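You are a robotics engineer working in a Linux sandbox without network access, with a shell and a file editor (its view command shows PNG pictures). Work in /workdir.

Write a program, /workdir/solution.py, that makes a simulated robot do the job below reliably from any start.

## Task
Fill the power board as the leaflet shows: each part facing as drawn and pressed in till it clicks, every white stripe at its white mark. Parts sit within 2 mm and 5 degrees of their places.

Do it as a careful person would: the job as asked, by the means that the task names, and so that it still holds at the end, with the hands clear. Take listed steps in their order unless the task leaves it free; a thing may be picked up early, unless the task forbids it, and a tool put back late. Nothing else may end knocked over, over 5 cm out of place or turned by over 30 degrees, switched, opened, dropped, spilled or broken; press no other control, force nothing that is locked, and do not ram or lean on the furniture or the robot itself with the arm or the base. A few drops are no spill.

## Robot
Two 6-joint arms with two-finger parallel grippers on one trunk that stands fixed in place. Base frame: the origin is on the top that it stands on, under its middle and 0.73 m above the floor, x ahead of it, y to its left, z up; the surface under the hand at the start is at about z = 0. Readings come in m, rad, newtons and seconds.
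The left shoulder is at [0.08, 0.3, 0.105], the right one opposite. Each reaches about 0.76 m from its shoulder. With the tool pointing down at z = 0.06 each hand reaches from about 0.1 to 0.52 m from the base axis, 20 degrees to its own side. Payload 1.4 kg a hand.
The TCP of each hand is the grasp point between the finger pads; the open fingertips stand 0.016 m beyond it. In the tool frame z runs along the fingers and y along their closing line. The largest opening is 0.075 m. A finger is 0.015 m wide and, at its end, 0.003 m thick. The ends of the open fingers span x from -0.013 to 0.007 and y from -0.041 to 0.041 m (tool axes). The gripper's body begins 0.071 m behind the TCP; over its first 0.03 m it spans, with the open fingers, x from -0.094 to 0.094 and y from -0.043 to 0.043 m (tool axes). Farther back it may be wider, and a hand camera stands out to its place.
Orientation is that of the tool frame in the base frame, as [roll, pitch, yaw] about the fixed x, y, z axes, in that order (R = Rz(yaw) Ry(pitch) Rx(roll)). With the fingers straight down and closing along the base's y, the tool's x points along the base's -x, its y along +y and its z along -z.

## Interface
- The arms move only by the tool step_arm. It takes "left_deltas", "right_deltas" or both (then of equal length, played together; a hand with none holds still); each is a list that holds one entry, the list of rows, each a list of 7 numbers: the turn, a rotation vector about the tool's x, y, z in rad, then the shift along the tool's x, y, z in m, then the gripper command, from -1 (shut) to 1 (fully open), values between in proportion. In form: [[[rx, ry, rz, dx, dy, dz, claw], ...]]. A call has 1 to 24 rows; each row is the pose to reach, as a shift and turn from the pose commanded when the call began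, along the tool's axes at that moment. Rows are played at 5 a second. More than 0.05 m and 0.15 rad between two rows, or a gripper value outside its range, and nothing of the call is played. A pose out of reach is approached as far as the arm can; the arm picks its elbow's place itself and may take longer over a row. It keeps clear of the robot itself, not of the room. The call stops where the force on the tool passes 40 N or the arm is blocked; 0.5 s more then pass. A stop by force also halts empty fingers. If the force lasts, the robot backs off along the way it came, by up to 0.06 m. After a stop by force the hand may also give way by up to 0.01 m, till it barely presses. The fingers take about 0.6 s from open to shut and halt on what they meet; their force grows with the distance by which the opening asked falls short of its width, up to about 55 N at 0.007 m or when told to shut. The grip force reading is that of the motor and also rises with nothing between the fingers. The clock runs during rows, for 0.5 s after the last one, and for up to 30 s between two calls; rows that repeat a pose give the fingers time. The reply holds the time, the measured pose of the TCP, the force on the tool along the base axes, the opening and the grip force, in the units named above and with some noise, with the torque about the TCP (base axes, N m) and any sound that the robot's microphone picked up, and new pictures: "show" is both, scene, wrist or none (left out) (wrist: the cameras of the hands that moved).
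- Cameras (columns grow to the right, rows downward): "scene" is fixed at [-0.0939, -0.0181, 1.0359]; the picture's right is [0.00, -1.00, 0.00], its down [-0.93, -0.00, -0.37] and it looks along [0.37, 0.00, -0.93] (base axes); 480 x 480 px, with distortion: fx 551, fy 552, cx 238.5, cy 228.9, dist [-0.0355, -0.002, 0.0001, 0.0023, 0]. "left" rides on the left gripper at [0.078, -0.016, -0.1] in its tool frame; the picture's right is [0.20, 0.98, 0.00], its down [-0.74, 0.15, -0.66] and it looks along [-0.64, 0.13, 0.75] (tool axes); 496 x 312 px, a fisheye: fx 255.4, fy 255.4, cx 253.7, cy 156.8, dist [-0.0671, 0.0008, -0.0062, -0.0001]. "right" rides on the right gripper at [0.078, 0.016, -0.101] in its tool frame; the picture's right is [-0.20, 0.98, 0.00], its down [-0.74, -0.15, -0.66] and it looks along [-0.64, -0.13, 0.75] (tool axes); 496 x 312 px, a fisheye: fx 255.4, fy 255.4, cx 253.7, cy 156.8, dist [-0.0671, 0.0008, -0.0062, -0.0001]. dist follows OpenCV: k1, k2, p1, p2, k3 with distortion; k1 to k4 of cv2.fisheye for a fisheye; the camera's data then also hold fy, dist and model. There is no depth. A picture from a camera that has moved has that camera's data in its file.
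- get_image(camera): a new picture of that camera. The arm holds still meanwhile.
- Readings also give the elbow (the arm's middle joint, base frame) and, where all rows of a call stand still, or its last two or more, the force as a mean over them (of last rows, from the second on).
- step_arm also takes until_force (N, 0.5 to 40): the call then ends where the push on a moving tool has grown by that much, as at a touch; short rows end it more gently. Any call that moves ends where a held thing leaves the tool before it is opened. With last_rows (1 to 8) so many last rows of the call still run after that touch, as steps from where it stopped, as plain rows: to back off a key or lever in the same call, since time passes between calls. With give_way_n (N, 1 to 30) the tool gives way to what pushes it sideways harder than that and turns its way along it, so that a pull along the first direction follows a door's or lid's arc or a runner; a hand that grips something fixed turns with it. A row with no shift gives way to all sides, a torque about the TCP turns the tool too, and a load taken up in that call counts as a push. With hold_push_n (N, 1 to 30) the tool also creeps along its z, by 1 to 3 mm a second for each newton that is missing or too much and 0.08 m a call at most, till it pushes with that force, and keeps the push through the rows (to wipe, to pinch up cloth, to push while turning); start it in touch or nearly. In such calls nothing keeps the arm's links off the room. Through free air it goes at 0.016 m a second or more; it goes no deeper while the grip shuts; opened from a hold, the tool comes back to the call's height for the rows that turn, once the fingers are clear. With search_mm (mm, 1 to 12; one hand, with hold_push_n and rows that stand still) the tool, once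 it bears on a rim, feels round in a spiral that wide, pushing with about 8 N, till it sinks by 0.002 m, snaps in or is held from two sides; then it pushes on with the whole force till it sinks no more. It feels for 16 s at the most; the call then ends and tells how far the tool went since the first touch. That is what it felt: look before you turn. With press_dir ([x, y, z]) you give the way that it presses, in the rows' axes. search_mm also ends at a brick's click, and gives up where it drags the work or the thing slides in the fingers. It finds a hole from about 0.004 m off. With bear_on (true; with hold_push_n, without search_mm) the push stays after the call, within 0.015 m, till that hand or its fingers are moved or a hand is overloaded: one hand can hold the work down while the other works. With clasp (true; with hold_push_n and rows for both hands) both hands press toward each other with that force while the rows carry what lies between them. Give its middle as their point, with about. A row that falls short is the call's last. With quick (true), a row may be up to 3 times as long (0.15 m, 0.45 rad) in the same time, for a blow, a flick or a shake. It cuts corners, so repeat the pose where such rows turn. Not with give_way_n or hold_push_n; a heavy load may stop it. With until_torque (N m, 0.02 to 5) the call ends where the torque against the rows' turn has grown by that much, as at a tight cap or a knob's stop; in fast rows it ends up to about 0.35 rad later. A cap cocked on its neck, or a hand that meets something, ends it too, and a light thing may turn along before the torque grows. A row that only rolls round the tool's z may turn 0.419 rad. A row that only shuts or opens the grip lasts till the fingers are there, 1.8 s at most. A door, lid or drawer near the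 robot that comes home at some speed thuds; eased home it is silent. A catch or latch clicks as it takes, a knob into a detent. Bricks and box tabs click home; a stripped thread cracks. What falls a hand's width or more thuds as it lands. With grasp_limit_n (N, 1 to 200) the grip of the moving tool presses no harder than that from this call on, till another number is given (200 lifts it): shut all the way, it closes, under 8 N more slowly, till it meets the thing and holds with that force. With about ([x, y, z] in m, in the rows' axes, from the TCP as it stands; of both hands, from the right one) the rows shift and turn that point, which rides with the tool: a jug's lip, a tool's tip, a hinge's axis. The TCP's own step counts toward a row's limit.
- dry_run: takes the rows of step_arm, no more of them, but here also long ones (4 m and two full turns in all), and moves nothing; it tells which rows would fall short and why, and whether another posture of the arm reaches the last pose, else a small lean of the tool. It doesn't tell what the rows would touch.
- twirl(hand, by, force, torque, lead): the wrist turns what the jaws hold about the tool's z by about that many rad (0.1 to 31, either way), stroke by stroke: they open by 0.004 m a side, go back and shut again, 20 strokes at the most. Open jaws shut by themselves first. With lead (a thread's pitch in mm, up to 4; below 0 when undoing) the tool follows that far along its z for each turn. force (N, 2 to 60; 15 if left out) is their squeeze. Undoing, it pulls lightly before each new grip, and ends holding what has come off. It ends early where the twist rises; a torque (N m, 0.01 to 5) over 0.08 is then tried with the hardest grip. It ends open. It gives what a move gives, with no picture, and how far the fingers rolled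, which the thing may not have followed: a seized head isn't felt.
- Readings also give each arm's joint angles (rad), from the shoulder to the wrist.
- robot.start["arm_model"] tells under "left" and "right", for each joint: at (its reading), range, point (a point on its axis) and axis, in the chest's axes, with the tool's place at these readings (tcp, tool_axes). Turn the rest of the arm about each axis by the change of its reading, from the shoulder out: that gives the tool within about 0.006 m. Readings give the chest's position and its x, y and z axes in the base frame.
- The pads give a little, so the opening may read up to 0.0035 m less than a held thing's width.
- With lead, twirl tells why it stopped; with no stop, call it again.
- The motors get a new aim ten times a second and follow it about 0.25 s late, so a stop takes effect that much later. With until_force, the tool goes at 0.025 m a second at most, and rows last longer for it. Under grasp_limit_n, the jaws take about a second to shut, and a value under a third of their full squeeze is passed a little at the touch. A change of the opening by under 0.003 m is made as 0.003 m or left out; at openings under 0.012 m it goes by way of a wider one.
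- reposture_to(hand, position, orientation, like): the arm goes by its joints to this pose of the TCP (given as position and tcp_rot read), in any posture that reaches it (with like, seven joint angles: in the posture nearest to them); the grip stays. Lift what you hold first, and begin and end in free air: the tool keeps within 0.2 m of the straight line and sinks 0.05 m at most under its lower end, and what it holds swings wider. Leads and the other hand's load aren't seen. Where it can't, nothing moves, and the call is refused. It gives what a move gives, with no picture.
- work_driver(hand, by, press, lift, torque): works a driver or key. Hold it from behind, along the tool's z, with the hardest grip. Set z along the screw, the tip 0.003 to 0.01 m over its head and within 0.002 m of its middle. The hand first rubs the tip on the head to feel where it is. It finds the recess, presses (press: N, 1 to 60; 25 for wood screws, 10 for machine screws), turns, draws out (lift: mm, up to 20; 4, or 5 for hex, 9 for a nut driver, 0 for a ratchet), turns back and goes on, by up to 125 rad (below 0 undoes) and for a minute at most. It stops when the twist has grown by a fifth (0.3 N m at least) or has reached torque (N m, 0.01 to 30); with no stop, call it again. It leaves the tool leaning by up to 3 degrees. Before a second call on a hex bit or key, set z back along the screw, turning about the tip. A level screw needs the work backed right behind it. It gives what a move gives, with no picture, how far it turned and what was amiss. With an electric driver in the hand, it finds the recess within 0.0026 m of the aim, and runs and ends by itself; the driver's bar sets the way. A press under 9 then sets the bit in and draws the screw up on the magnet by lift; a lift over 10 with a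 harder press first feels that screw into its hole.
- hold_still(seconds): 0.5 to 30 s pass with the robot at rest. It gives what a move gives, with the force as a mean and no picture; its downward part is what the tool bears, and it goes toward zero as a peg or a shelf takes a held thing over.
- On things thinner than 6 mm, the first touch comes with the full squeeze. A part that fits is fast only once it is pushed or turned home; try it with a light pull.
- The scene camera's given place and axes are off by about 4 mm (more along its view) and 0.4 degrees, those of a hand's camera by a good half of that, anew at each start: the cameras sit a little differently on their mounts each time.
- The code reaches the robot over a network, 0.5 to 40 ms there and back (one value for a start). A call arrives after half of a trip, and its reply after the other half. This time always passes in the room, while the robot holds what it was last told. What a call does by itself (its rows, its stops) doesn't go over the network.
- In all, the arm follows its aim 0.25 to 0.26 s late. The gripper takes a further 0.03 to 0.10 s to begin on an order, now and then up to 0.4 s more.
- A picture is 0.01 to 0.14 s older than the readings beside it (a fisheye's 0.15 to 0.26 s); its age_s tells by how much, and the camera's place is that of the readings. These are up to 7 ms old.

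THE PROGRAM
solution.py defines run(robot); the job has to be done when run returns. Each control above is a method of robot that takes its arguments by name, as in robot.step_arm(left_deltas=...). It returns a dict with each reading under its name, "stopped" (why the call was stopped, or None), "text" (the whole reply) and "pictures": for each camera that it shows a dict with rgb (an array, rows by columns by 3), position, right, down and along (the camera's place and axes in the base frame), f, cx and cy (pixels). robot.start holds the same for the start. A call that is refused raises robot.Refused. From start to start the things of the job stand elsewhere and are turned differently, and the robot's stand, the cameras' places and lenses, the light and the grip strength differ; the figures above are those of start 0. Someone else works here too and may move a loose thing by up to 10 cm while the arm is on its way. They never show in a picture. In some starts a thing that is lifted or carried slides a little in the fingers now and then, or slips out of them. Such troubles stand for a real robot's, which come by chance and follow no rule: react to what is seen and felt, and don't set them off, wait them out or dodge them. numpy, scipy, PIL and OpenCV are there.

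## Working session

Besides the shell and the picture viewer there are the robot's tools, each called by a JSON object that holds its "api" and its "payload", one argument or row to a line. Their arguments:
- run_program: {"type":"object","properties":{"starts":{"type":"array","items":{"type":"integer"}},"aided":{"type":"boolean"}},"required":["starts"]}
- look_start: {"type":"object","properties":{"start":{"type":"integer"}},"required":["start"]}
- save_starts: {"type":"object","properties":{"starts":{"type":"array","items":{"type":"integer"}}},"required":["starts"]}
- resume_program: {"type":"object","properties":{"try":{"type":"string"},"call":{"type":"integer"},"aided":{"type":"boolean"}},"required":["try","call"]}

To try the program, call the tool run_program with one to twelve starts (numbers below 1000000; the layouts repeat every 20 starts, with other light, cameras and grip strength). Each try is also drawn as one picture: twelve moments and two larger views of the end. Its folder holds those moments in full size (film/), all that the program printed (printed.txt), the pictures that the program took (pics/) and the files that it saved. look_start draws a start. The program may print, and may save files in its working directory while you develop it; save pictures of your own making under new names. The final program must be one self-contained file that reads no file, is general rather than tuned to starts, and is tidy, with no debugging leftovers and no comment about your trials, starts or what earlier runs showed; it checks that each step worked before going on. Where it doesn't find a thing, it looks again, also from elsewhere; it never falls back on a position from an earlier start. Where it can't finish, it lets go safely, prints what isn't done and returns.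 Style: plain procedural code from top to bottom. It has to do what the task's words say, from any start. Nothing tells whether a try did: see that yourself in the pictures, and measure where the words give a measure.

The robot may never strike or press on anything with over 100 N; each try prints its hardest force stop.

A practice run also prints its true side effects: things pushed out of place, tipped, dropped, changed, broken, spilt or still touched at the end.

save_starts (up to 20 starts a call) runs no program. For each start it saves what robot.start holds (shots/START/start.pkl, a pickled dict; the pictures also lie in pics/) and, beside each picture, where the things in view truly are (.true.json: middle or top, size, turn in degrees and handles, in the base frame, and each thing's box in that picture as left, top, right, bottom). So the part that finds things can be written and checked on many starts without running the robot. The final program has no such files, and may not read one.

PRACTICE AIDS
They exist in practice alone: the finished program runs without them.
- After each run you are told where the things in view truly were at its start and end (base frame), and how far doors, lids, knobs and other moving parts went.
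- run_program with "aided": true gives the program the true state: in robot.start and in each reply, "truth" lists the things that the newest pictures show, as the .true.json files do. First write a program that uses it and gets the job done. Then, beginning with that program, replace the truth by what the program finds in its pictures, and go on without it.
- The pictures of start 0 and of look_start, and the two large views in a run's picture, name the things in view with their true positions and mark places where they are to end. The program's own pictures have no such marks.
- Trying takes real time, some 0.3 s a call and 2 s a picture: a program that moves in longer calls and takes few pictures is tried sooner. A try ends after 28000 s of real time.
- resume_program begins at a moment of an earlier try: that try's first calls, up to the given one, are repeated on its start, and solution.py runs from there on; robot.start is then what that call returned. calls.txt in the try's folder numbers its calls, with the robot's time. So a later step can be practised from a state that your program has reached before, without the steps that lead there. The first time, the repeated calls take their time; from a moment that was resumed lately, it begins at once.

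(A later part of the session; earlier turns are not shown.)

```bash
cd /workdir; cat src/60_handling.py
```

```text
# ---------------------------------------------------------------- handling

def parked(hand):
    return joints_for(hand, pose(turn(0.3 * SIDE[hand] * Z) @ turn(-0.3 * Y) @ np.diag([-1, 1, -1]), [0.3, 0.42 * SIDE[hand], 0.17]))


def park(hand):
    return abs(true_joints(hand) - parked(hand)).max() < 0.06 or travel(hand, parked(hand), rest=1)


def reach(hand, G):
    """Brings the hand to the pose G, and the other arm out of its way."""
    goal, other = joints_for(hand, G), OTHER[hand]
    if not within_limits(goal, 0):
        return False
    if ball_distance(body_balls(hand, goal), body_balls(other, true_joints(other))) < 0.07:
        park(other)
    return travel(hand, goal) or (park(other) and travel(hand, goal)) or (park(hand) and travel(hand, goal))


def pose_over(hand, G, way):
    """A pose some centimetres from G along the way, leant and set outward if need be, from which the arm can travel freely."""
    outward = unit((G[:3, 3] - shoulder(hand)) * [1, 1, 0])
    height, lean, out = grid(np.arange(0.02, 0.1, 0.01), np.array([0, 0.1, 0.2, 0.3, -0.15, -0.3]), np.array([0, 0.4]))
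    poses = pose(Rotation.from_rotvec(lean[:, None] * np.cross(outward, Z)).as_matrix() @ G[:3, :3],
                 G[:3, 3] + height[:, None] * (way + out[:, None] * outward))
    q = joints_for(hand, poses)
    worth = np.minimum(clearance(hand, q, all_blocks()), 0.022) - 0.02 * abs(lean) - 0.015 * out - 0.1 * abs(height - 0.05)
    return poses[np.where(within_limits(q, 0.03), worth, -1).argmax()]


def back_away(hand, way, distance=0.015):
    """Draws the hand straight back a little, and then on into free air."""
    G = true_tool(hand)
    glide(hand, shift(distance * way) @ G, 0.006, 0)
    glide(hand, pose_over(hand, G, way), rest=0)


def steering(view):
    """What takes a pose as a hand's picture has it into the pose to command."""
    return true_tool(view.hand) @ inverse(tool_in(view, view.hand))


def hold(hand, thing, T):
    thing.hand, thing.pose, now.held[hand], now.gripped[hand] = hand, inverse(T), thing, width_of(hand)


def let_go(hand, wider):
    thing, now.held[hand] = now.held[hand], None
    if thing.hand == hand:
        thing.hand, thing.pose, thing.clearness = None, inverse(board_pose()) @ pose_of(thing), None
    grip(hand, min(now.gripped[hand] + 0.002 + wider, WIDEST))


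def close_on(hand, grasp, opening):
    """Shuts the fingers, and opens them again unless they have come to the width of the grasp."""
    if -0.005 < grip(hand, 0) - grasp.width < 0.002:
        return True
    grip(hand, opening)
    return False


def differs(thing, A, B, distance, angle):
    """Whether two poses of a thing lie farther apart than this."""
    return np.linalg.norm(carry(A, thing.model.middle) - carry(B, thing.model.middle)) > distance or np.linalg.norm(gap(A, B)[:3]) > angle


def pull_out(hand, pad):
    """Draws the held part's pins out of a pad while the other hand holds that down. Where they don't come out, it lets the part go. Tells whether they have."""
    other, start, point, free = OTHER[hand], true_tool(hand), pose_of(now.held[hand])[:3, 3], False
    options = pinnings(other, pad, now.held[hand])
    costs = pinning_costs(options, hand, start, width_of(hand))
    grip(other, 0)
    if np.isfinite(costs.min()) and travel(other, joints_for(other, shift(0.035 * Z) @ options.G[costs.argmin()])):
        G = options.G[costs.argmin()]
        glide(other, G, 0.008, free=False)
        push(other, carry(G, 0.016 * Z), 26)
        pinned = true_tool(other)[2, 3]
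        for force in (6, 9, 12, 12, 14, 14, 16, 16, 18, 18, 20, 20):
            push(hand, point, -force)
            tipped = true_tool(other)[2, 3] - pinned > 0.005
            free = true_tool(hand)[2, 3] - start[2, 3] > 0.014 and not tipped
            if free or tipped:
                break
        glide(hand, shift(0.035 * free * Z) @ start, 0.008, free=False)
        push(other, carry(G, 0.016 * Z), 0)
        glide(other, shift(0.035 * Z) @ G, rest=0)
    park(other)
    if not free:
        let_go(hand, 0.012)
    return free


def pick(hand, thing, grasp):
    """Takes the thing up. Gives None where it does not lie as planned, else whether the grasp worked."""
    planned, back_out = pose_of(thing), -grasp.G[:3, 2]
    park(OTHER[hand])
    grip(hand, grasp.opening)
    if not reach(hand, pose_over(hand, planned @ grasp.approach, unit(Z + back_out))):
        return False
    for back in (0.025, 0.004):
        view = look(hand)
        check_things(view, thing)
        outline = min(pose_of(thing) @ flips_of(thing.kind), key=lambda P: np.linalg.norm(gap(P, planned)[:3]))
        flipped = differs(thing, planned, pose_of(thing), 1, 0.5) and not thing.fumbles
        if thing.clearness is None or flipped or differs(thing, planned, outline, 0.008, 0.17):
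            if back < 0.01:
                back_away(hand, back_out)
            return None
        G = steering(view) @ outline @ grasp.approach
        if glide(hand, G @ shift(-back * Z)):
            back_away(hand, back_out)
            return False
        settle(hand, G @ shift(-back * Z), 0.0015)
    glide(hand, G, free=False)
    if not close_on(hand, grasp, grasp.opening):
        back_away(hand, back_out)
        return False
    pad = pad_under(thing)
    hold(hand, thing, inverse(pose_of(thing)) @ outline @ grasp.T)
    free = pad is None or pull_out(hand, pad)
    back_away(hand, Z)
    if free:
        hold_look(hand, 1.3)
    return free


def hand_over(giver, thing, way):
    """Passes the thing to the other hand. Gives None where it does not sit as planned, else whether the new grasp worked."""
    taker, planned, opening = OTHER[giver], thing.pose, min(way.take.width + 0.014, WIDEST)
    grip(taker, opening)
    if not (reach(giver, way.P @ inverse(thing.pose)) and travel(taker, joints_for(taker, pose_of(thing) @ way.take.T @ shift(-0.045 * Z)))):
        return False
    hold_look(giver)
    for back in (0.022, 0):
        view = look(taker)
        score, P = refit([view], thing, spread_about(thing.model, pose_of(thing), 0.03, 0.003), back > 0)
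        if differs(thing, planned, thing.pose, 0.005, 0.14) or score < 0.1:
            glide(taker, true_tool(taker) @ shift(-0.025 * Z), rest=0)
            return None if score >= 0.1 else False
        G = steering(view) @ P @ way.take.T @ shift(-back * Z)
        arrived = not glide(taker, G) and miss_of(taker, G) < 0.008
        if not arrived:
            break
        settle(taker, G, 0.0012)
    if not (arrived and close_on(taker, way.take, opening)):
        glide(taker, true_tool(taker) @ shift(-0.045 * Z), rest=0)
        hold_look(giver, 1.3)
        return False
    hold(taker, thing, way.take.T)
    let_go(giver, 0.009)
    glide(giver, true_tool(giver) @ shift(-0.05 * Z), rest=0)
    glide(taker, true_tool(taker) @ shift(-0.03 * Z))
    hold_look(taker)
    return True


def shove(hand, thing, plan):
    """Sets the shut fingertips behind the part or on it, and moves it along the bench."""
    planned, load = middle_of(thing), -4 * Z * plan.on_top
    park(OTHER[hand])
    grip(hand, 0)
    if reach(hand, pose_over(hand, plan.G, Z)):
        for height in (0.025, 0.004 * plan.on_top):
            view = look(hand)
            check_things(view, thing)
            G = steering(view) @ shift(middle_of(thing) - planned) @ plan.G
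            glide(hand, shift(height * Z) @ G)
            settle(hand, shift(height * Z) @ G, 0.0015)
        J = jacobian(hand, true_joints(hand), shift(G[:3, 3] + 0.016 * G[:3, 2]))[3:]
        start, end = (shift(J / STIFFNESS @ J.T @ (load + pull * unit(plan.way)) + load / 2000 + pull * plan.way) @ G for pull in (0, 1))
        path = joints_for(hand, np.r_[[start], line(start, end)])
        if np.isfinite(path).all():
            follow(hand, path, 0.004, 0.07, 2, free=False)
            moved = (true_tool(hand) - G)[:3, 3] * [1, 1, 0] - 0.004 * unit(plan.way)
            thing.pose = inverse(board_pose()) @ shift(moved * (0.5 if plan.on_top else 1)) @ pose_of(thing)
        back_away(hand, Z)
    grip(hand, 0.03)


def put_down(hand):
    """Lays the held thing on the freest piece of bench that the hand can reach."""
    thing, blocks = now.held[hand], all_blocks()
    x, y, lean, roll = grid(np.arange(0.16, 0.45, 0.03), SIDE[hand] * np.arange(0, 0.36, 0.03), np.array([-0.4, 0, 0.4]), np.arange(-2, 3) * 0.7)
    R = turns(2, np.arctan2(y - shoulder(hand)[1], x - shoulder(hand)[0]) + roll) @ turns(1, lean) @ np.diag([-1, 1, -1])
    low = np.r_[carry(thing.pose, thing.model.corners), hand_balls(hand, width_of(hand))[:, :3] + 0.002 * Z]
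    G = pose(R, np.stack([x, y, 0.001 - (R[:, 2] @ low.T).min(1)], -1))
    G = G[reachable(hand, G, 0.03, 0.1)]
    middles = carry(G @ thing.pose, thing.model.middle[None])[:, 0]
    room = np.minimum(clearance(hand, joints_for(hand, G), blocks[1:]), 0.025) - 0.5 * middles[:, 2] - np.maximum(0.17 - middles[:, 0], 0) \
        + 0.7 * np.minimum(block_distances(np.insert(middles, 3, 0, -1)[:, None], blocks[1:])[:, 0], 0.07)
    for k in np.argsort(-room)[:4]:
        if reach(hand, pose_over(hand, G[k], Z)):
            glide(hand, G[k], 0.008, free=False)
            break
    let_go(hand, 0.014)
    back_away(hand, Z)


# ---------------------------------------------------------------- pressing parts home

def seat_of(kind):
    """The height over its place at which a part stands when it misses, its play along x and y, and its pins' reach."""
    reach = {"control card": 27, "rectifier": 19}.get(kind, 16)
    return np.array([*{"fuse": (7, 2.5, 1), "control card": (7.4, 0.9, 1)}.get(kind, (4.7, 1.1, 1.1)), reach]) * MM


def back_off(hand, G, point):
    """A small change of every joint that lifts the point by 4 mm and otherwise only turns the tool about it."""
    twists = now.chance.normal(size=(1500, 3)) * 0.023
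    steps = np.linalg.solve(jacobian(hand, joints_for(hand, G), shift(point)), np.c_[twists, np.tile(0.004 * Z, (len(twists), 1))].T).T
    stirred = np.minimum(abs(steps) / [0.011, 0.018, 0.018, 0.018, 0.018, 0.018], 1).min(1)
    return steps[(stirred - 6 * np.linalg.norm(twists, axis=1) - (steps[:, 1] > 0) - 1.0 * ~within_limits(joints_for(hand, G) + steps, 0.015)).argmax()]


def peck(hand, G, point, step):
    """Sets the tool down lightly at the pose G. Each joint comes in from the same side every time, so friction errs alike."""
    q, way = joints_for(hand, G), -np.sign(step)
    ahead, back = (leads(hand, q, sign * way) + sign * way * BACKLASH for sign in (1, -1))
    up = np.eye(6)[1] * -0.003 / np.hypot(*(point - shoulder(hand))[:2])
    hover = q - joint_errors(hand, q) + up + ahead
    first = hover - ahead + step + back
    rows = [*spaced(hand, np.array([now.aim[hand], first]), 0.03, 0.1), first, *np.linspace(hover + step, hover, 4), hover, hover,
            *[hover - k * up for k in (1, 2, 3.2, 3.2)]]
    now.strained[hand] = True
    return play({hand: np.clip(rows, LIMITS[:, 0] + 0.003, LIMITS[:, 1] - 0.003)})


def sight_errors(thing, view):
    """Draws of how far (x, y, z, heading) a held part may truly be from where its hand's camera sees it."""
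    ray = unit(carry(pose_in(view, thing), thing.model.middle) - view.camera[:3, 3])
    across = 0.00035 if view.marks >= 6 else 0.0007
    draws = now.chance.normal(size=(2000, 4)) * [across, across, across, 0.025 if thing.kind == "capacitor" else 0.008]
    draws[:, :3] += (0.0004 if view.paired else 0.001) * now.chance.normal(size=(2000, 1)) * ray
    return draws * np.where(np.arange(2000) % 5 == 0, 2.5, 1)[:, None]


def best_aim(kind, errors, misses):
    """Where to set the part down next (x, y, z, heading), given where it has come to stand without entering."""
    touch, play_x, play_y, arm = seat_of(kind)

    def astray(v):
        return np.hypot(v[..., 0] / play_x, v[..., 1] / play_y) + abs(v[..., 3]) * arm / play_x

    weights = np.ones(len(errors))
    for miss in misses:
        weights *= 1 - 0.8 / (1 + astray(miss + errors) ** 8)
    if misses and kind != "fuse":
        weights *= np.exp(-0.5 * ((np.median([miss[2] for miss in misses]) + errors[:, 2] - touch) / 0.0003) ** 2) + 0.01
    weights /= weights.sum()
    aims = -np.r_[[weights @ errors], errors[now.chance.choice(len(errors), 100, p=weights)]]
    return aims[(np.exp(-0.5 * (astray(aims[:, None] + errors) / 1.2) ** 2) @ weights).argmax()]


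def offset_from(place, view):
    """How far (x, y, z, heading) a hand's picture has the held part from its place."""
    return gap(place_pose(place), pose_in(view, now.held[view.hand]))[[3, 4, 5, 2]]


def press(hand, point, stands=lambda: False, twist=0):
    """Pushes ever harder at the point till the part clicks, unless it proves under a mild push to stand on its pins.
    A twist turns it to and fro meanwhile. Tells whether it clicked."""
    clicks, height = now.clicks, true_tool(hand)[2, 3]
    for force, turned in [(7, 0), (12, 0), (17, 0), (22, 0)] + [(22, k * twist) for k in (1, -2, 1) if twist] + [(26, 0), (30, 0), (34, 0)]:
        if push(hand, point, force, turned) or now.clicks > clicks or height - true_tool(hand)[2, 3] > 0.018 or (force == 12 and stands()):
            break
    push(hand, point, 0)
    return now.clicks > clicks


def press_on_top(hand, thing):
    """Lets go of the fuse on its clips and pushes it home with the shut fingertips. Tells whether it clicked."""
    let_go(hand, 0.006)
    glide(hand, shift(0.016 * Z) @ true_tool(hand), 0.006, 0)
    grip(hand, 0)
    view = look(hand)
    score, P = refit([view], thing, spread_about(thing.model, pose_of(thing), 0.03, 0.002))
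    R, top = true_tool(hand)[:3, :3], carry(steering(view) @ P, thing.model.middle) + 0.005 * Z
    G = pose(R, top - R @ (PAD + 0.008 * Z))
    if score < 0.2:
        return False
    glide(hand, shift(0.004 * Z) @ G)
    settle(hand, shift(0.004 * Z) @ G, 0.0015)
    glide(hand, shift(-0.002 * Z) @ G, 0.004, free=False)
    return press(hand, top)


def seek_and_press(hand, thing, place, view):
    """Sets the held part down on its place, again and again, till it enters and can be pressed home.
    Gives None where it has slid too far in the fingers, else whether it clicked."""
    (touch, play_x, play_y, _), watched, planned, clicks = seat_of(thing.kind), view.paired, thing.pose, now.clicks
    steer, errors, misses, bias = steering(view), sight_errors(thing, view), [], np.zeros(4)
    step = back_off(hand, true_tool(hand), pose_of(thing)[:3, 3])
    for tries in range(1, 9):
        aim = best_aim(thing.kind, errors, misses)
        P = steer @ place_pose(place) @ pose(turn((aim - bias)[3] * Z), (aim - bias)[:3] + (THROAT if thing.kind == "fuse" else touch) * Z)
        if not within_limits(joints_for(hand, P @ inverse(thing.pose)), 0) or peck(hand, P @ inverse(thing.pose), P[:3, 3], step):
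            break
        view = hold_look(hand, 0.5, watched)
        landed = offset_from(place, view)
        if now.clicks > clicks or view.score < 0.1 or landed[2] > touch + 0.012:
            break
        if differs(thing, planned, thing.pose, 0.006, 0.2):
            return None
        if thing.kind == "fuse":
            if abs(landed[0]) < play_x and abs(landed[1]) < play_y and landed[2] < touch + 0.001:
                return press_on_top(hand, thing)
        elif np.hypot(*(landed - aim)[:2]) < 0.003:
            standing = max(landed[2] - 0.0009, touch - 0.0022)
            if press(hand, pose_of(thing)[:3, 3], lambda: offset_from(place, hold_look(hand, 0.5, watched))[2] > standing, 0.07 * (thing.kind == "capacitor")):
                break
        misses.append(landed)
        bias += np.clip(landed - aim, [-0.003, -0.003, 0, -0.05], [0.003, 0.003, 0, 0.05]) * max(0.9 / tries, 0.35)
        glide(hand, shift(max(touch + aim[2] + 0.005 - landed[2], 0.003) * Z) @ true_tool(hand), 0.004, 0)
        if not now.sure[hand]:
            glide(hand, shift(0.01 * Z) @ true_tool(hand), 0.004, 0)
            set_aim(hand)
    return now.clicks > clicks


def insert(hand, thing, place, grasp):
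    """Brings the held part over its place and presses it home. Gives None where it does not sit in the fingers as planned, else whether it clicked."""
    thing.pose = thing.pose @ inverse(grasp.same)
    planned, over = thing.pose, shift((seat_of(thing.kind)[0] + 0.008) * Z) @ place_pose(place)
    if not reach(hand, pose_over(hand, over @ inverse(thing.pose), Z)):
        return False
    view = hold_look(hand)
    if differs(thing, planned, thing.pose, 0.004, 0.15):
        return None
    glide(hand, steering(view) @ over @ inverse(thing.pose))
    watched = watch(OTHER[hand], thing)
    if not watched:
        park(OTHER[hand])
    view = hold_look(hand, 1, watched)
    clicked = None if differs(thing, planned, thing.pose, 0.006, 0.2) else seek_and_press(hand, thing, place, view)
    if clicked:
        if thing.hand:
            let_go(hand, 0.007)
        thing.place, thing.pose = place, inverse(board_pose()) @ place_pose(place)
    back_away(hand, Z)
    return clicked
```

```bash
cd /workdir; cat src/47_finding.py; cat src/45_looking.py
```

```text
# ---------------------------------------------------------------- finding the things

# What gives each thing away: its paints, their height over the ground (mm), and how much fine pattern counts. The most striking come first.
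CUES = {"pink pad": (["pink"], 12, 0), "grey pad": (["slate"], 12, 0), "relay": (["blue"], 11, 0), "terminal block": (["orange"], 11, 0),
        "control card": (["red"], 10, 0), "choke": (["winding"], 11, 0.5), "capacitor": (["navy"], 22, 0),
        "transformer": (["yellow", "black"], 22, 0), "rectifier": (["metal"], 18, 1), "fuse": (["cream"], 7, 1)}

# While things are missing, the arms keep this high over the whole bench.
UNSEEN = block(np.eye(4), (50, -700, 0), (600, 700, 55))


def on_ground(spots):
    """The spots, set on the bench or on the pad or board that is there."""
    tops = [(board_pose(), (0.079, 0.121), BOARD_TOP)] + [(pose_of(t), t.model.high[:2], 0.012) for t in now.things if t.kind not in GRIPS]
    return np.c_[spots[:, :2], np.max([top * (abs(carry(inverse(P), spots)[:, :2]) < half).all(1) for P, half, top in tops], 0)]


def sharpness(view, spots):
    """The pixels of the spots, and how well the picture shows each."""
    points = carry(inverse(view.camera), spots)
    pixels, seen = in_sight(view, points)
    return pixels, seen * np.minimum(0.25 / np.linalg.norm(points, axis=1), 1.3) ** 2


def hemmed_in(points):
    """From 0 to 1, how hard the points lie against a fixture, whose edges can look like a part."""
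    return np.clip((0.007 - block_distances(np.insert(points + 0.003 * Z, 3, 0, -1), fixed_blocks()[1:])) / 0.004, 0, 1)


def hints(views, kind):
    """The spots at which the pictures agree most on a patch of this thing's paints, the likeliest first."""
    step, (paints, height, pattern), size = 0.004, CUES[kind], model_of(kind).size
    xs, ys = np.arange(0.02, 0.66, step), now.errors[1] + np.arange(-0.46, 0.46, step)
    spots = on_ground(np.stack(grid(xs, ys, [0]), -1)) * [1, 1, kind in GRIPS]
    sums = np.zeros((2, len(spots)))
    for view in views:
        pixels, weight = sharpness(view, spots + height * MM * Z)
        sums += [weight * sample(np.max([paint_fit(view, paint) for paint in paints], 0) + pattern * view.busy, pixels), weight]
    radii = np.array([0.17, 0.45] if kind in GRIPS else [0.25, 0.9]) * size / step
    near, far = ((total - 0.1) / (weight + 0.1) for total, weight in (ndimage.gaussian_filter(sums.reshape(2, len(xs), -1), (0, r, r)) for r in radii))
    worth = (near - 0.5 * far).ravel() - 9 * (block_distances(np.c_[spots + height * MM * Z, np.zeros(len(spots))], all_blocks()) < -0.001)
    tops = np.flatnonzero((worth == ndimage.maximum_filter(worth.reshape(len(xs), -1), int(0.5 * size / step) + 1).ravel()) & (worth > 0))
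    tops = tops[hemmed_in(spots[tops] + height * MM * Z) < 1] if len(tops) else tops
    return spots[tops[np.argsort(-worth[tops])]]


def resting_turns(kind):
    """The ways in which a thing can lie."""
    if kind == "fuse" or kind not in GRIPS:
        return np.eye(3)[None]
    if kind == "capacitor":
        return np.concatenate([turns(0, np.pi / 2) @ turns(2, np.arange(8) * np.pi / 4), turns(0, np.array([0, np.pi]))])
    tips = {"transformer": (-139, 139, -92, 92), "choke": (-95, 95)}.get(kind, (-90, 90))
    return np.concatenate([turns(1, np.radians([*tips, 0, 180])), turns(0, np.radians([90, -90]))])


def resting_poses(kind, spots):
    """A thing's poses for every rest and heading, with its middle over each of the spots."""
    model, rests = model_of(kind), resting_turns(kind)
    r, heading, s = grid(np.arange(len(rests)), np.arange(12 if len(rests) == 1 else 24) * np.pi / 12, np.arange(len(spots)))
    body = model.corners[model.corners[:, 2] >= 0] - model.middle
    R = turns(2, heading) @ rests[r]
    return pose(R, spots[s] - R @ model.middle - (rests[:, 2] @ body.T).min(1)[r, None] * Z)


def usual_rest(kind, P):
    """A little more likeness for poses in which a thing lies on its broad side."""
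    return 0.07 * (abs(P[..., 2, 2]) < 0.5 if kind == "capacitor" else abs(P[..., 2, 0]) > 0.55)


def sunken(model, P):
    """By how much more than 3 mm a thing at each of the poses would reach into the bench."""
    return np.maximum(-0.003 - carry(P, model.corners[model.corners[:, 2] >= 0])[..., 2].min(-1), 0)


def locate(views, kind, spot, earlier=()):
    """The likeness and the pose of a thing that lies near the spot, flat or leaning on something."""
    model, found = model_of(kind), []
    step = max(0.12 * model.size, 0.005) if kind in GRIPS else 0.015
    steps = np.arange(-2, 3) * step if kind not in GRIPS or kind == "control card" else np.arange(-1, 2) * step
    poses = resting_poses(kind, spot + np.stack(grid(steps, steps, [0]), -1))
    scores = np.concatenate([joint_likeness(views, model, some, 4) for some in np.array_split(poses, len(poses) // 1000 + 1)]) + usual_rest(kind, poses)
    starts = list(earlier)
    for _ in range(5):
        starts.append(poses[scores.argmax()])
        scores[np.einsum("nij,ij->n", poses[:, :3, :3], starts[-1][:3, :3]) > 2.7] -= 0.3
    for P in starts:
        P = best_near(views, model, P, spread_about(model, P, (0.003, 0.003, 0.12), (0.6 * step, 0.6 * step, 0.001)), 4, 80)
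        found.append((joint_likeness(views, model, P[None])[0] + usual_rest(kind, P), P))
    for _, P in sorted(found, key=lambda pair: -pair[0])[:3 * (kind in GRIPS)]:
        P = best_near(views, model, P, spread_about(model, P, (0.15, 0.15, 0.08), 0.003), 5, 100)
        found.append((joint_likeness(views, model, P[None])[0] + usual_rest(kind, P) - 0.05 - 40 * sunken(model, P), P))
    return max(((score - 0.3 * hemmed_in(carry(P, model.middle[None]))[0], P) for score, P in found), key=lambda pair: pair[0])


def best_views(views, kind, spot):
    """The few pictures that show the most of a thing at the spot."""
    around = spot + CUES[kind][1] * MM * Z + np.stack(grid((-1, 0, 1), (-1, 0, 1), [0]), -1) * 0.25 * model_of(kind).size
    worth = np.array([sharpness(view, around)[1].mean() for view in views])
    return [views[k] for k in np.argsort(-worth)[:4] if worth[k] >= 0.25 * worth.max()]


def missing(kind):
    return max(sum(name == kind for name, _ in PLACES), 1) - sum(thing.kind == kind for thing in now.things)


def settle_on(thing, views, P):
    """Gives a loose thing the pose P, or that flip of it which its markings speak for. Parts mostly lie front down."""
    poses = P @ flips_of(thing.kind)
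    thing.odds = 2.0 * (poses[:, 2, 0] > 0.3) * (thing.kind != "capacitor") - 2000 * sunken(thing.model, poses)
    thing.pose = inverse(board_pose()) @ best_flip(views, thing, P)[1]


def refute(thing):
    """Notes that what was taken for a thing has not proved to be one."""
    now.phantoms.append((thing.kind, middle_of(thing)))
    lose(thing)


def times_refuted(kind, spot):
    return sum(name == kind and np.linalg.norm((where - spot)[:2]) < 0.025 for name, where in now.phantoms)


def find_things(views):
    """Adds to the known things those that are missing and show in the pictures."""
    for view in views:
        view.depth = depth_image(view, view.balls, fixed_blocks()[1:] + blocks_in(view))
    for kind in filter(missing, CUES):
        found = []
        for rank, spot in enumerate(hints(views, kind)[:missing(kind) + (6 if kind == "fuse" else 1 + bool(now.phantoms))]):
            seen = best_views(views, kind, spot)
            score, P = locate(seen, kind, spot)
            found.append((score - 0.03 * max(rank + 1 - missing(kind), 0), P, seen, times_refuted(kind, spot)))
        for score, P, seen, _ in sorted(found, key=lambda candidate: 0.2 * candidate[3] - candidate[0]):
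            thing, taken = new_thing(kind, P), [b for other in now.things if other.kind in GRIPS for b in thing_blocks(other, pose_of(other))]
            if missing(kind) and score > 0.35 and block_distances(np.r_[middle_of(thing), 0.003][None], taken)[0] > 0:
                settle_on(thing, seen, P)
                now.things.append(thing)
                for view in views:
                    view.depth = np.minimum(view.depth, depth_image(view, view.balls[:0], thing_blocks(thing, pose_of(thing))))
        for view in views:
            view.fits.clear()


def search(most, around=(), wide=0.37):
    """Takes that many pictures of the bench, chiefly round the given points, and finds the missing things in them."""
    now.unseen, spots = [UNSEEN], bench_spots(wide)
    needs = sum(np.exp(-((spots - point) ** 2).sum(1) / 0.1 ** 2) for point in around) if len(around) else np.ones(len(spots))
    for hand in HANDS:
        park(hand)
    views = [look("scene"), *sweep(spots, needs, most)]
    now.unseen = []
    find_things(views)


def examine(thing):
    """Looks at a loose thing from two sides and fits it anew, or notes that it is not there."""
    spot, earlier, views, score = middle_of(thing), [], [], 0
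    for hand in [HANDS[int(spot[1] < 0)]] * 4 + [HANDS[int(spot[1] >= 0)]] * 2:
        G = vantage(hand, spot[None], np.ones(1), earlier, 0.14)[0] if len(views) < 2 else None
        if G is not None and reach(hand, G):
            earlier.append(true_joints(hand))
            view = look(hand)
            view.depth = depth_image(view, view.balls, fixed_blocks()[1:] + blocks_in(view, thing))
            views += [view] * int(likeness(view, thing.model, pose_of(thing)[None])[1][0] > 0.6)
    if views:
        score, P = locate(views, thing.kind, on_ground(spot[None])[0], [pose_of(thing)])
    if score > max(0.45 - 0.05 * times_refuted(thing.kind, spot), 0.3):
        thing.clearness = score
        settle_on(thing, views, P)
    else:
        refute(thing)


# ---------------------------------------------------------------- keeping track of things by sight

@cache
def flips_of(kind):
    """The turns, end for end and about the upright axis, that leave a part's outline much as it is."""
    if kind == "fuse" or kind not in GRIPS:
        return np.eye(4)[None]
    count, middle = {"capacitor": 36, "choke": 1}.get(kind, 2), np.array(GRIPS[kind][-1][2]) * MM
    over, spin = grid((0, np.pi), np.arange(count) * 2 * np.pi / count)
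    return shift(middle) @ pose(turns(0, over) @ turns(2, spin)) @ shift(-middle)


def flip_scores(view, model, poses):
    """The log odds that one picture gives to each flip of a part. But for a capacitor's plain marks, a single picture doesn't prove much."""
    marks, pins = np.array([(marking_score(view, model, P), pin_score(view, model, P)) for P in poses]).T
    if model.kind == "capacitor":
        return marks + pins + np.r_[tab_scores(view, poses[0]), tab_scores(view, poses[36])]
    scores = 0.6 * marks + pins + 12 * likeness(view, model, poses)[0]
    return np.maximum(scores - scores.max(), -5)


def best_flip(views, thing, P):
    """Adds what the pictures tell to the odds of each flip of the thing. Gives the likeliest flip, and the pose that goes with it."""
    flips, model, rolls = flips_of(thing.kind), thing.model, thing.kind == "capacitor"
    poses = P @ flips
    if len(flips) > 1 and not rolls:
        poses = np.array([best_near(views, model, M, spread_about(model, M, 0.03, 0.0015), 3, 60) for M in poses])
    odds = (0.7 if rolls else 0.9) * thing.odds + sum(flip_scores(view, model, poses) for view in views)
    k = (odds + 0.5 * (np.arange(len(odds)) == 0) * (not rolls)).argmax()
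    order = np.einsum("aij,bij->ab", (flips[k] @ flips)[:, :3, :3], flips[:, :3, :3]).argmax(1)
    thing.odds = np.maximum(odds[order] - odds[k], -7 if rolls else -12)
    return flips[k], poses[k]


def refit(views, thing, spread, flip=False):
    """The likeness and the pose of a thing near where it is expected, or farther off if it shows much better there.
    With flip, it may prove to lie the other way round."""
    for view in views:
        view.depth = depth_image(view, view.balls, blocks_in(view, thing))
    expected = pose_in(views[0], thing)
    near, far = best_near(views, thing.model, expected, 1.5 * spread, pull=0.012), best_near(views, thing.model, expected, 9 * spread, 6)
    surprise = np.sqrt(gap(expected, far) @ np.linalg.solve(spread, gap(expected, far)))
    P, spread = (far, 9 * spread) if np.diff(joint_likeness(views, thing.model, np.array([near, far])))[0] > 0.12 + 0.035 * surprise else (near, spread)
    if flip and len(thing.odds) > 1:
        F, P = best_flip(views, thing, P)
        thing.pose, expected, spread = thing.pose @ F, expected @ F, carry_nudge(F) @ spread @ carry_nudge(F).T
    P = fit_edges(views, thing.model, expected, spread, P)
    return joint_likeness(views, thing.model, P[None])[0], P


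def between_pads(thing):
    """The pose of a held thing, set square and central between the pads."""
    across = thing.pose[1, :3]
    axis = abs(across).argmax()
    round_about = {"capacitor": 2, "fuse": 1}.get(thing.kind, axis)
    closing = np.eye(3)[axis] * np.sign(across[axis]) if axis == round_about else unit(across * (np.arange(3) != round_about))
    middle = np.array(next((grip for grip in GRIPS[thing.kind] if grip[0] == axis), GRIPS[thing.kind][0])[2]) * MM
    P = shift(PAD) @ pose(turn(np.cross(thing.pose[:3, :3] @ closing, Y))) @ shift(-PAD) @ thing.pose
    return shift(-carry(P, middle)[1] * Y) @ P


def hold_look(hand, doubt=1, watched=False):
    """Looks how the held thing sits in the fingers, also with the other hand's camera if that watches it. Gives the hand's own picture."""
    thing, views = now.held[hand], [look(name) for name in (hand, OTHER[hand])[:1 + watched]]
    view, views = views[0], views[:1] + [second for second in views[1:] if second.marks >= 4]
    if doubt >= 1:
        thing.pose = between_pads(thing)
    spread = spread_about(thing.model, thing.pose, (0.02, 0.07 * doubt, 0.02), (0.0025 * doubt, 0.0007, 0.0025 * doubt))
    spread[2, 2] += 0.08 ** 2 * (thing.kind == "capacitor")
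    (view.score, P), view.paired = refit(views, thing, spread, doubt >= 1), len(views) > 1
    noise = doubt < 1 and not view.paired and not differs(thing, pose_in(view, thing), P, 0.0015, 0.06)
    thing.pose = thing.pose @ nudge(gap(pose_in(view, thing), P) * (0.25 if noise else 1))
    return view


def lose(thing):
    """Notes that a thing is no longer where it was thought to be."""
    now.lost.append(middle_of(thing))
    now.things = [other for other in now.things if other is not thing]


def check_things(view, wanted):
    """Fits the wanted thing and its loose neighbours anew. One that shows badly or has moved much has to be examined again."""
    for thing in [t for t in now.things if t.place is None and t.kind in GRIPS and np.linalg.norm(middle_of(t) - middle_of(wanted)) < 0.09]:
        view.depth = depth_image(view, view.balls, blocks_in(view, thing))
        before = pose_of(thing)
        if likeness(view, thing.model, before[None])[1][0] > (0.15 if thing is wanted else 0.6):
            score, P = refit([view], thing, spread_about(thing.model, before, (0.03, 0.03, 0.08), (0.004, 0.004, 0.001)), thing is wanted)
            if score < 0.45 * min(thing.clearness or 0.6, 0.8) / (1 + thing.fumbles) or differs(thing, before, P, 0.009, 4):
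                thing.clearness = None
            else:
                thing.pose = inverse(board_pose()) @ P


# ---------------------------------------------------------------- surveying the bench

def bench_spots(wide, step=0.025):
    """Points all over the part of the bench on which things can lie."""
    spots = np.stack(grid(np.arange(0.07, 0.58, step), now.errors[1] + np.arange(-wide, wide + 0.01, step), [0.015]), -1)
    return spots[block_distances(np.c_[spots + 0.03 * Z, np.zeros(len(spots))], fixed_blocks()) > 0]


def view_quality(hand, cameras, spots):
    """How well the hand's camera would show each spot from each pose, were nothing but its own gripper in the way."""
    seen = carry(inverse(cameras), spots)
    ranges = np.linalg.norm(seen, axis=-1)
    clear = sample(now.clear[hand], project(now.lens[hand], seen), cv2.INTER_NEAREST)
    return clear * np.minimum(0.24 / ranges, 1) ** 2 * np.clip((cameras[:, 2:3, 3] - spots[:, 2]) / ranges * 1.5 - 0.3, 0, 1)


def outlooks(hand, targets, lines, other):
    """Tool poses at which one of the lines in the camera's frame ends at its target, and the arm is clear of all things and of the other arm's balls."""
    count, chance, mount = len(targets), now.chance, camera_mount(hand)
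    R = turns(2, np.arctan2(targets[:, 1] - shoulder(hand)[1], targets[:, 0] - shoulder(hand)[0]) + chance.uniform(-0.5, 0.5, count)) \
        @ turns(0, chance.uniform(-0.8, 0.8, count)) @ turns(1, chance.uniform(-1, 0.8, count)) @ np.diag([-1, 1, -1]) @ turns(2, chance.uniform(-1.9, 1.9, count))
    G = pose(R, targets - (R @ carry(mount, lines)[..., None])[..., 0])
    G = G[within_limits(joints_for(hand, G), 0.1)][:count // 10]
    return G[clearance(hand, joints_for(hand, G), all_blocks(), other) > 0.024] if len(G) else G


def vantage(hand, spots, needs, earlier=(), near=0.2):
    """A tool pose from which the camera sees most of what is needed, unlike the earlier postures, and how much that is."""
    lines = unit([0, -0.3, 1]) * now.chance.uniform(near, 1.6 * near, (4000, 1))
    G = outlooks(hand, spots[now.chance.choice(len(spots), len(lines), p=needs / needs.sum())], lines, body_balls(OTHER[hand], parked(OTHER[hand])))
    if len(G) == 0:
        return None, 0
    worth = view_quality(hand, G @ camera_mount(hand), spots) @ needs
    for before in earlier:
        worth *= 1 - 0.8 * np.exp(-((joints_for(hand, G) - before) ** 2).sum(1) / 1.2 ** 2)
    return G[worth.argmax()], worth.max()


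def unhidden(eyes, points, balls, blocks):
    """For each eye and point, whether none of the balls and blocks stands between the two."""
    probes = points[:, None] + unit(eyes[:, None] - points)[:, :, None] * np.arange(0.003, 0.12, 0.009)[:, None]
    probes = np.concatenate([probes, np.full(probes.shape[:-1] + (1,), 0.001)], -1)
    return np.array([(ball_distance(some, balls) > 0) & (block_distances(some, blocks).min(1) > 0) for some in probes])


def watch(hand, thing):
    """Brings the free hand's camera to where it sees the board, and the held thing from another side than its holder. Tells whether it is there."""
    holder, tool, middle = thing.hand, true_tool(thing.hand), middle_of(thing)
    taken = [body_balls(holder, q) for q in (true_joints(holder), joints_for(holder, pose_over(holder, tool, Z))) if np.isfinite(q).all()]
    lines = unit(now.chance.uniform([-0.7, -0.5, 1], [0.7, -0.1, 1], (30000, 3))) * now.chance.uniform(0.16, 0.3, (30000, 1))
    G = outlooks(hand, np.tile(middle, (len(lines), 1)), lines, np.concatenate(taken))[:200]
    if len(G) == 0:
        return False
    cameras, points = G @ camera_mount(hand), carry(pose_of(thing), thing.model.edge[::len(thing.model.edge) // 25])
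    eyes, balls = cameras[:, :3, 3] - middle, np.r_[arm_balls(holder, true_joints(holder)), move_balls(tool, hand_balls(holder, width_of(holder)))]
    marks = carry(board_pose(), np.array(MARKS)[::3] * [MM, MM, 0] + 0.002 * Z)
    shown = [(view_quality(hand, cameras, spots) * unhidden(cameras[:, :3, 3], spots, balls, all_blocks())).mean(1) for spots in (points, marks)]
    across = np.linalg.norm(np.cross(unit(eyes), unit((tool @ camera_mount(holder))[:3, 3] - middle)), axis=1)
    worth = shown[0] * np.sqrt(shown[1]) * across ** 3 / np.linalg.norm(eyes, axis=1)
    return any(travel(hand, joints_for(hand, G[k])) for k in np.argsort(-worth)[:3] if worth[k] > 0)


def find_board():
    """Finds the board roughly in the fixed camera's picture. Tells whether it is there."""
    view = look("scene")
    match, camera = print_search(view, inverse(board_pose()) @ view.camera, 300, np.arange(-3, 4) * 0.04, [0])
    board = view.camera @ inverse(camera)
    now.first_errors[:4] = *board[:2, 3], BOARD_TOP, np.arctan2(board[1, 0], board[0, 0])
    set_errors(now.first_errors)
    now.scene = register(view, camera, np.diag([0.008] * 3 + [0.008] * 3) ** 2)[0] if match > 0.5 else None
    return match > 0.5


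def learn_arm(hand):
    """Looks at the board from several sides to learn how the arm and its camera err. Tells whether it has seen the board."""
    marks, earlier, views = carry(board_pose(), np.array(MARKS) * [MM, MM, 0]), [], []
    for _ in range(9):
        G = vantage(hand, marks, np.ones(len(marks)), earlier)[0]
        if G is not None and reach(hand, G):
            earlier.append(true_joints(hand))
            view = look(hand)
            views += [Record(lens=view.lens, grey=view.grey)] * (view.marks >= 18)
        if len(views) == 5:
            find_fingertips(hand, views)
            break
    return len(views) > 1


def sweep(spots, needs, most):
    """Looks at the spots from one place after another, and gives the pictures one by one."""
    for _ in range(most):
        choices = [(*vantage(hand, spots, needs + 1e-6), hand) for hand in HANDS]
        G, worth, hand = max(choices, key=lambda choice: choice[1])
        if G is None:
            continue
        quality = view_quality(hand, (G @ camera_mount(hand))[None], spots)[0]
        needs *= 1 - 0.4 * quality
        park(OTHER[hand])
        if reach(hand, G):
            view = look(hand)
            view.depth = depth_image(view, view.balls, foot_blocks())
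            needs *= 1 - 0.9 * quality * in_sight(view, carry(inverse(view.camera), spots))[1]
            yield view
```

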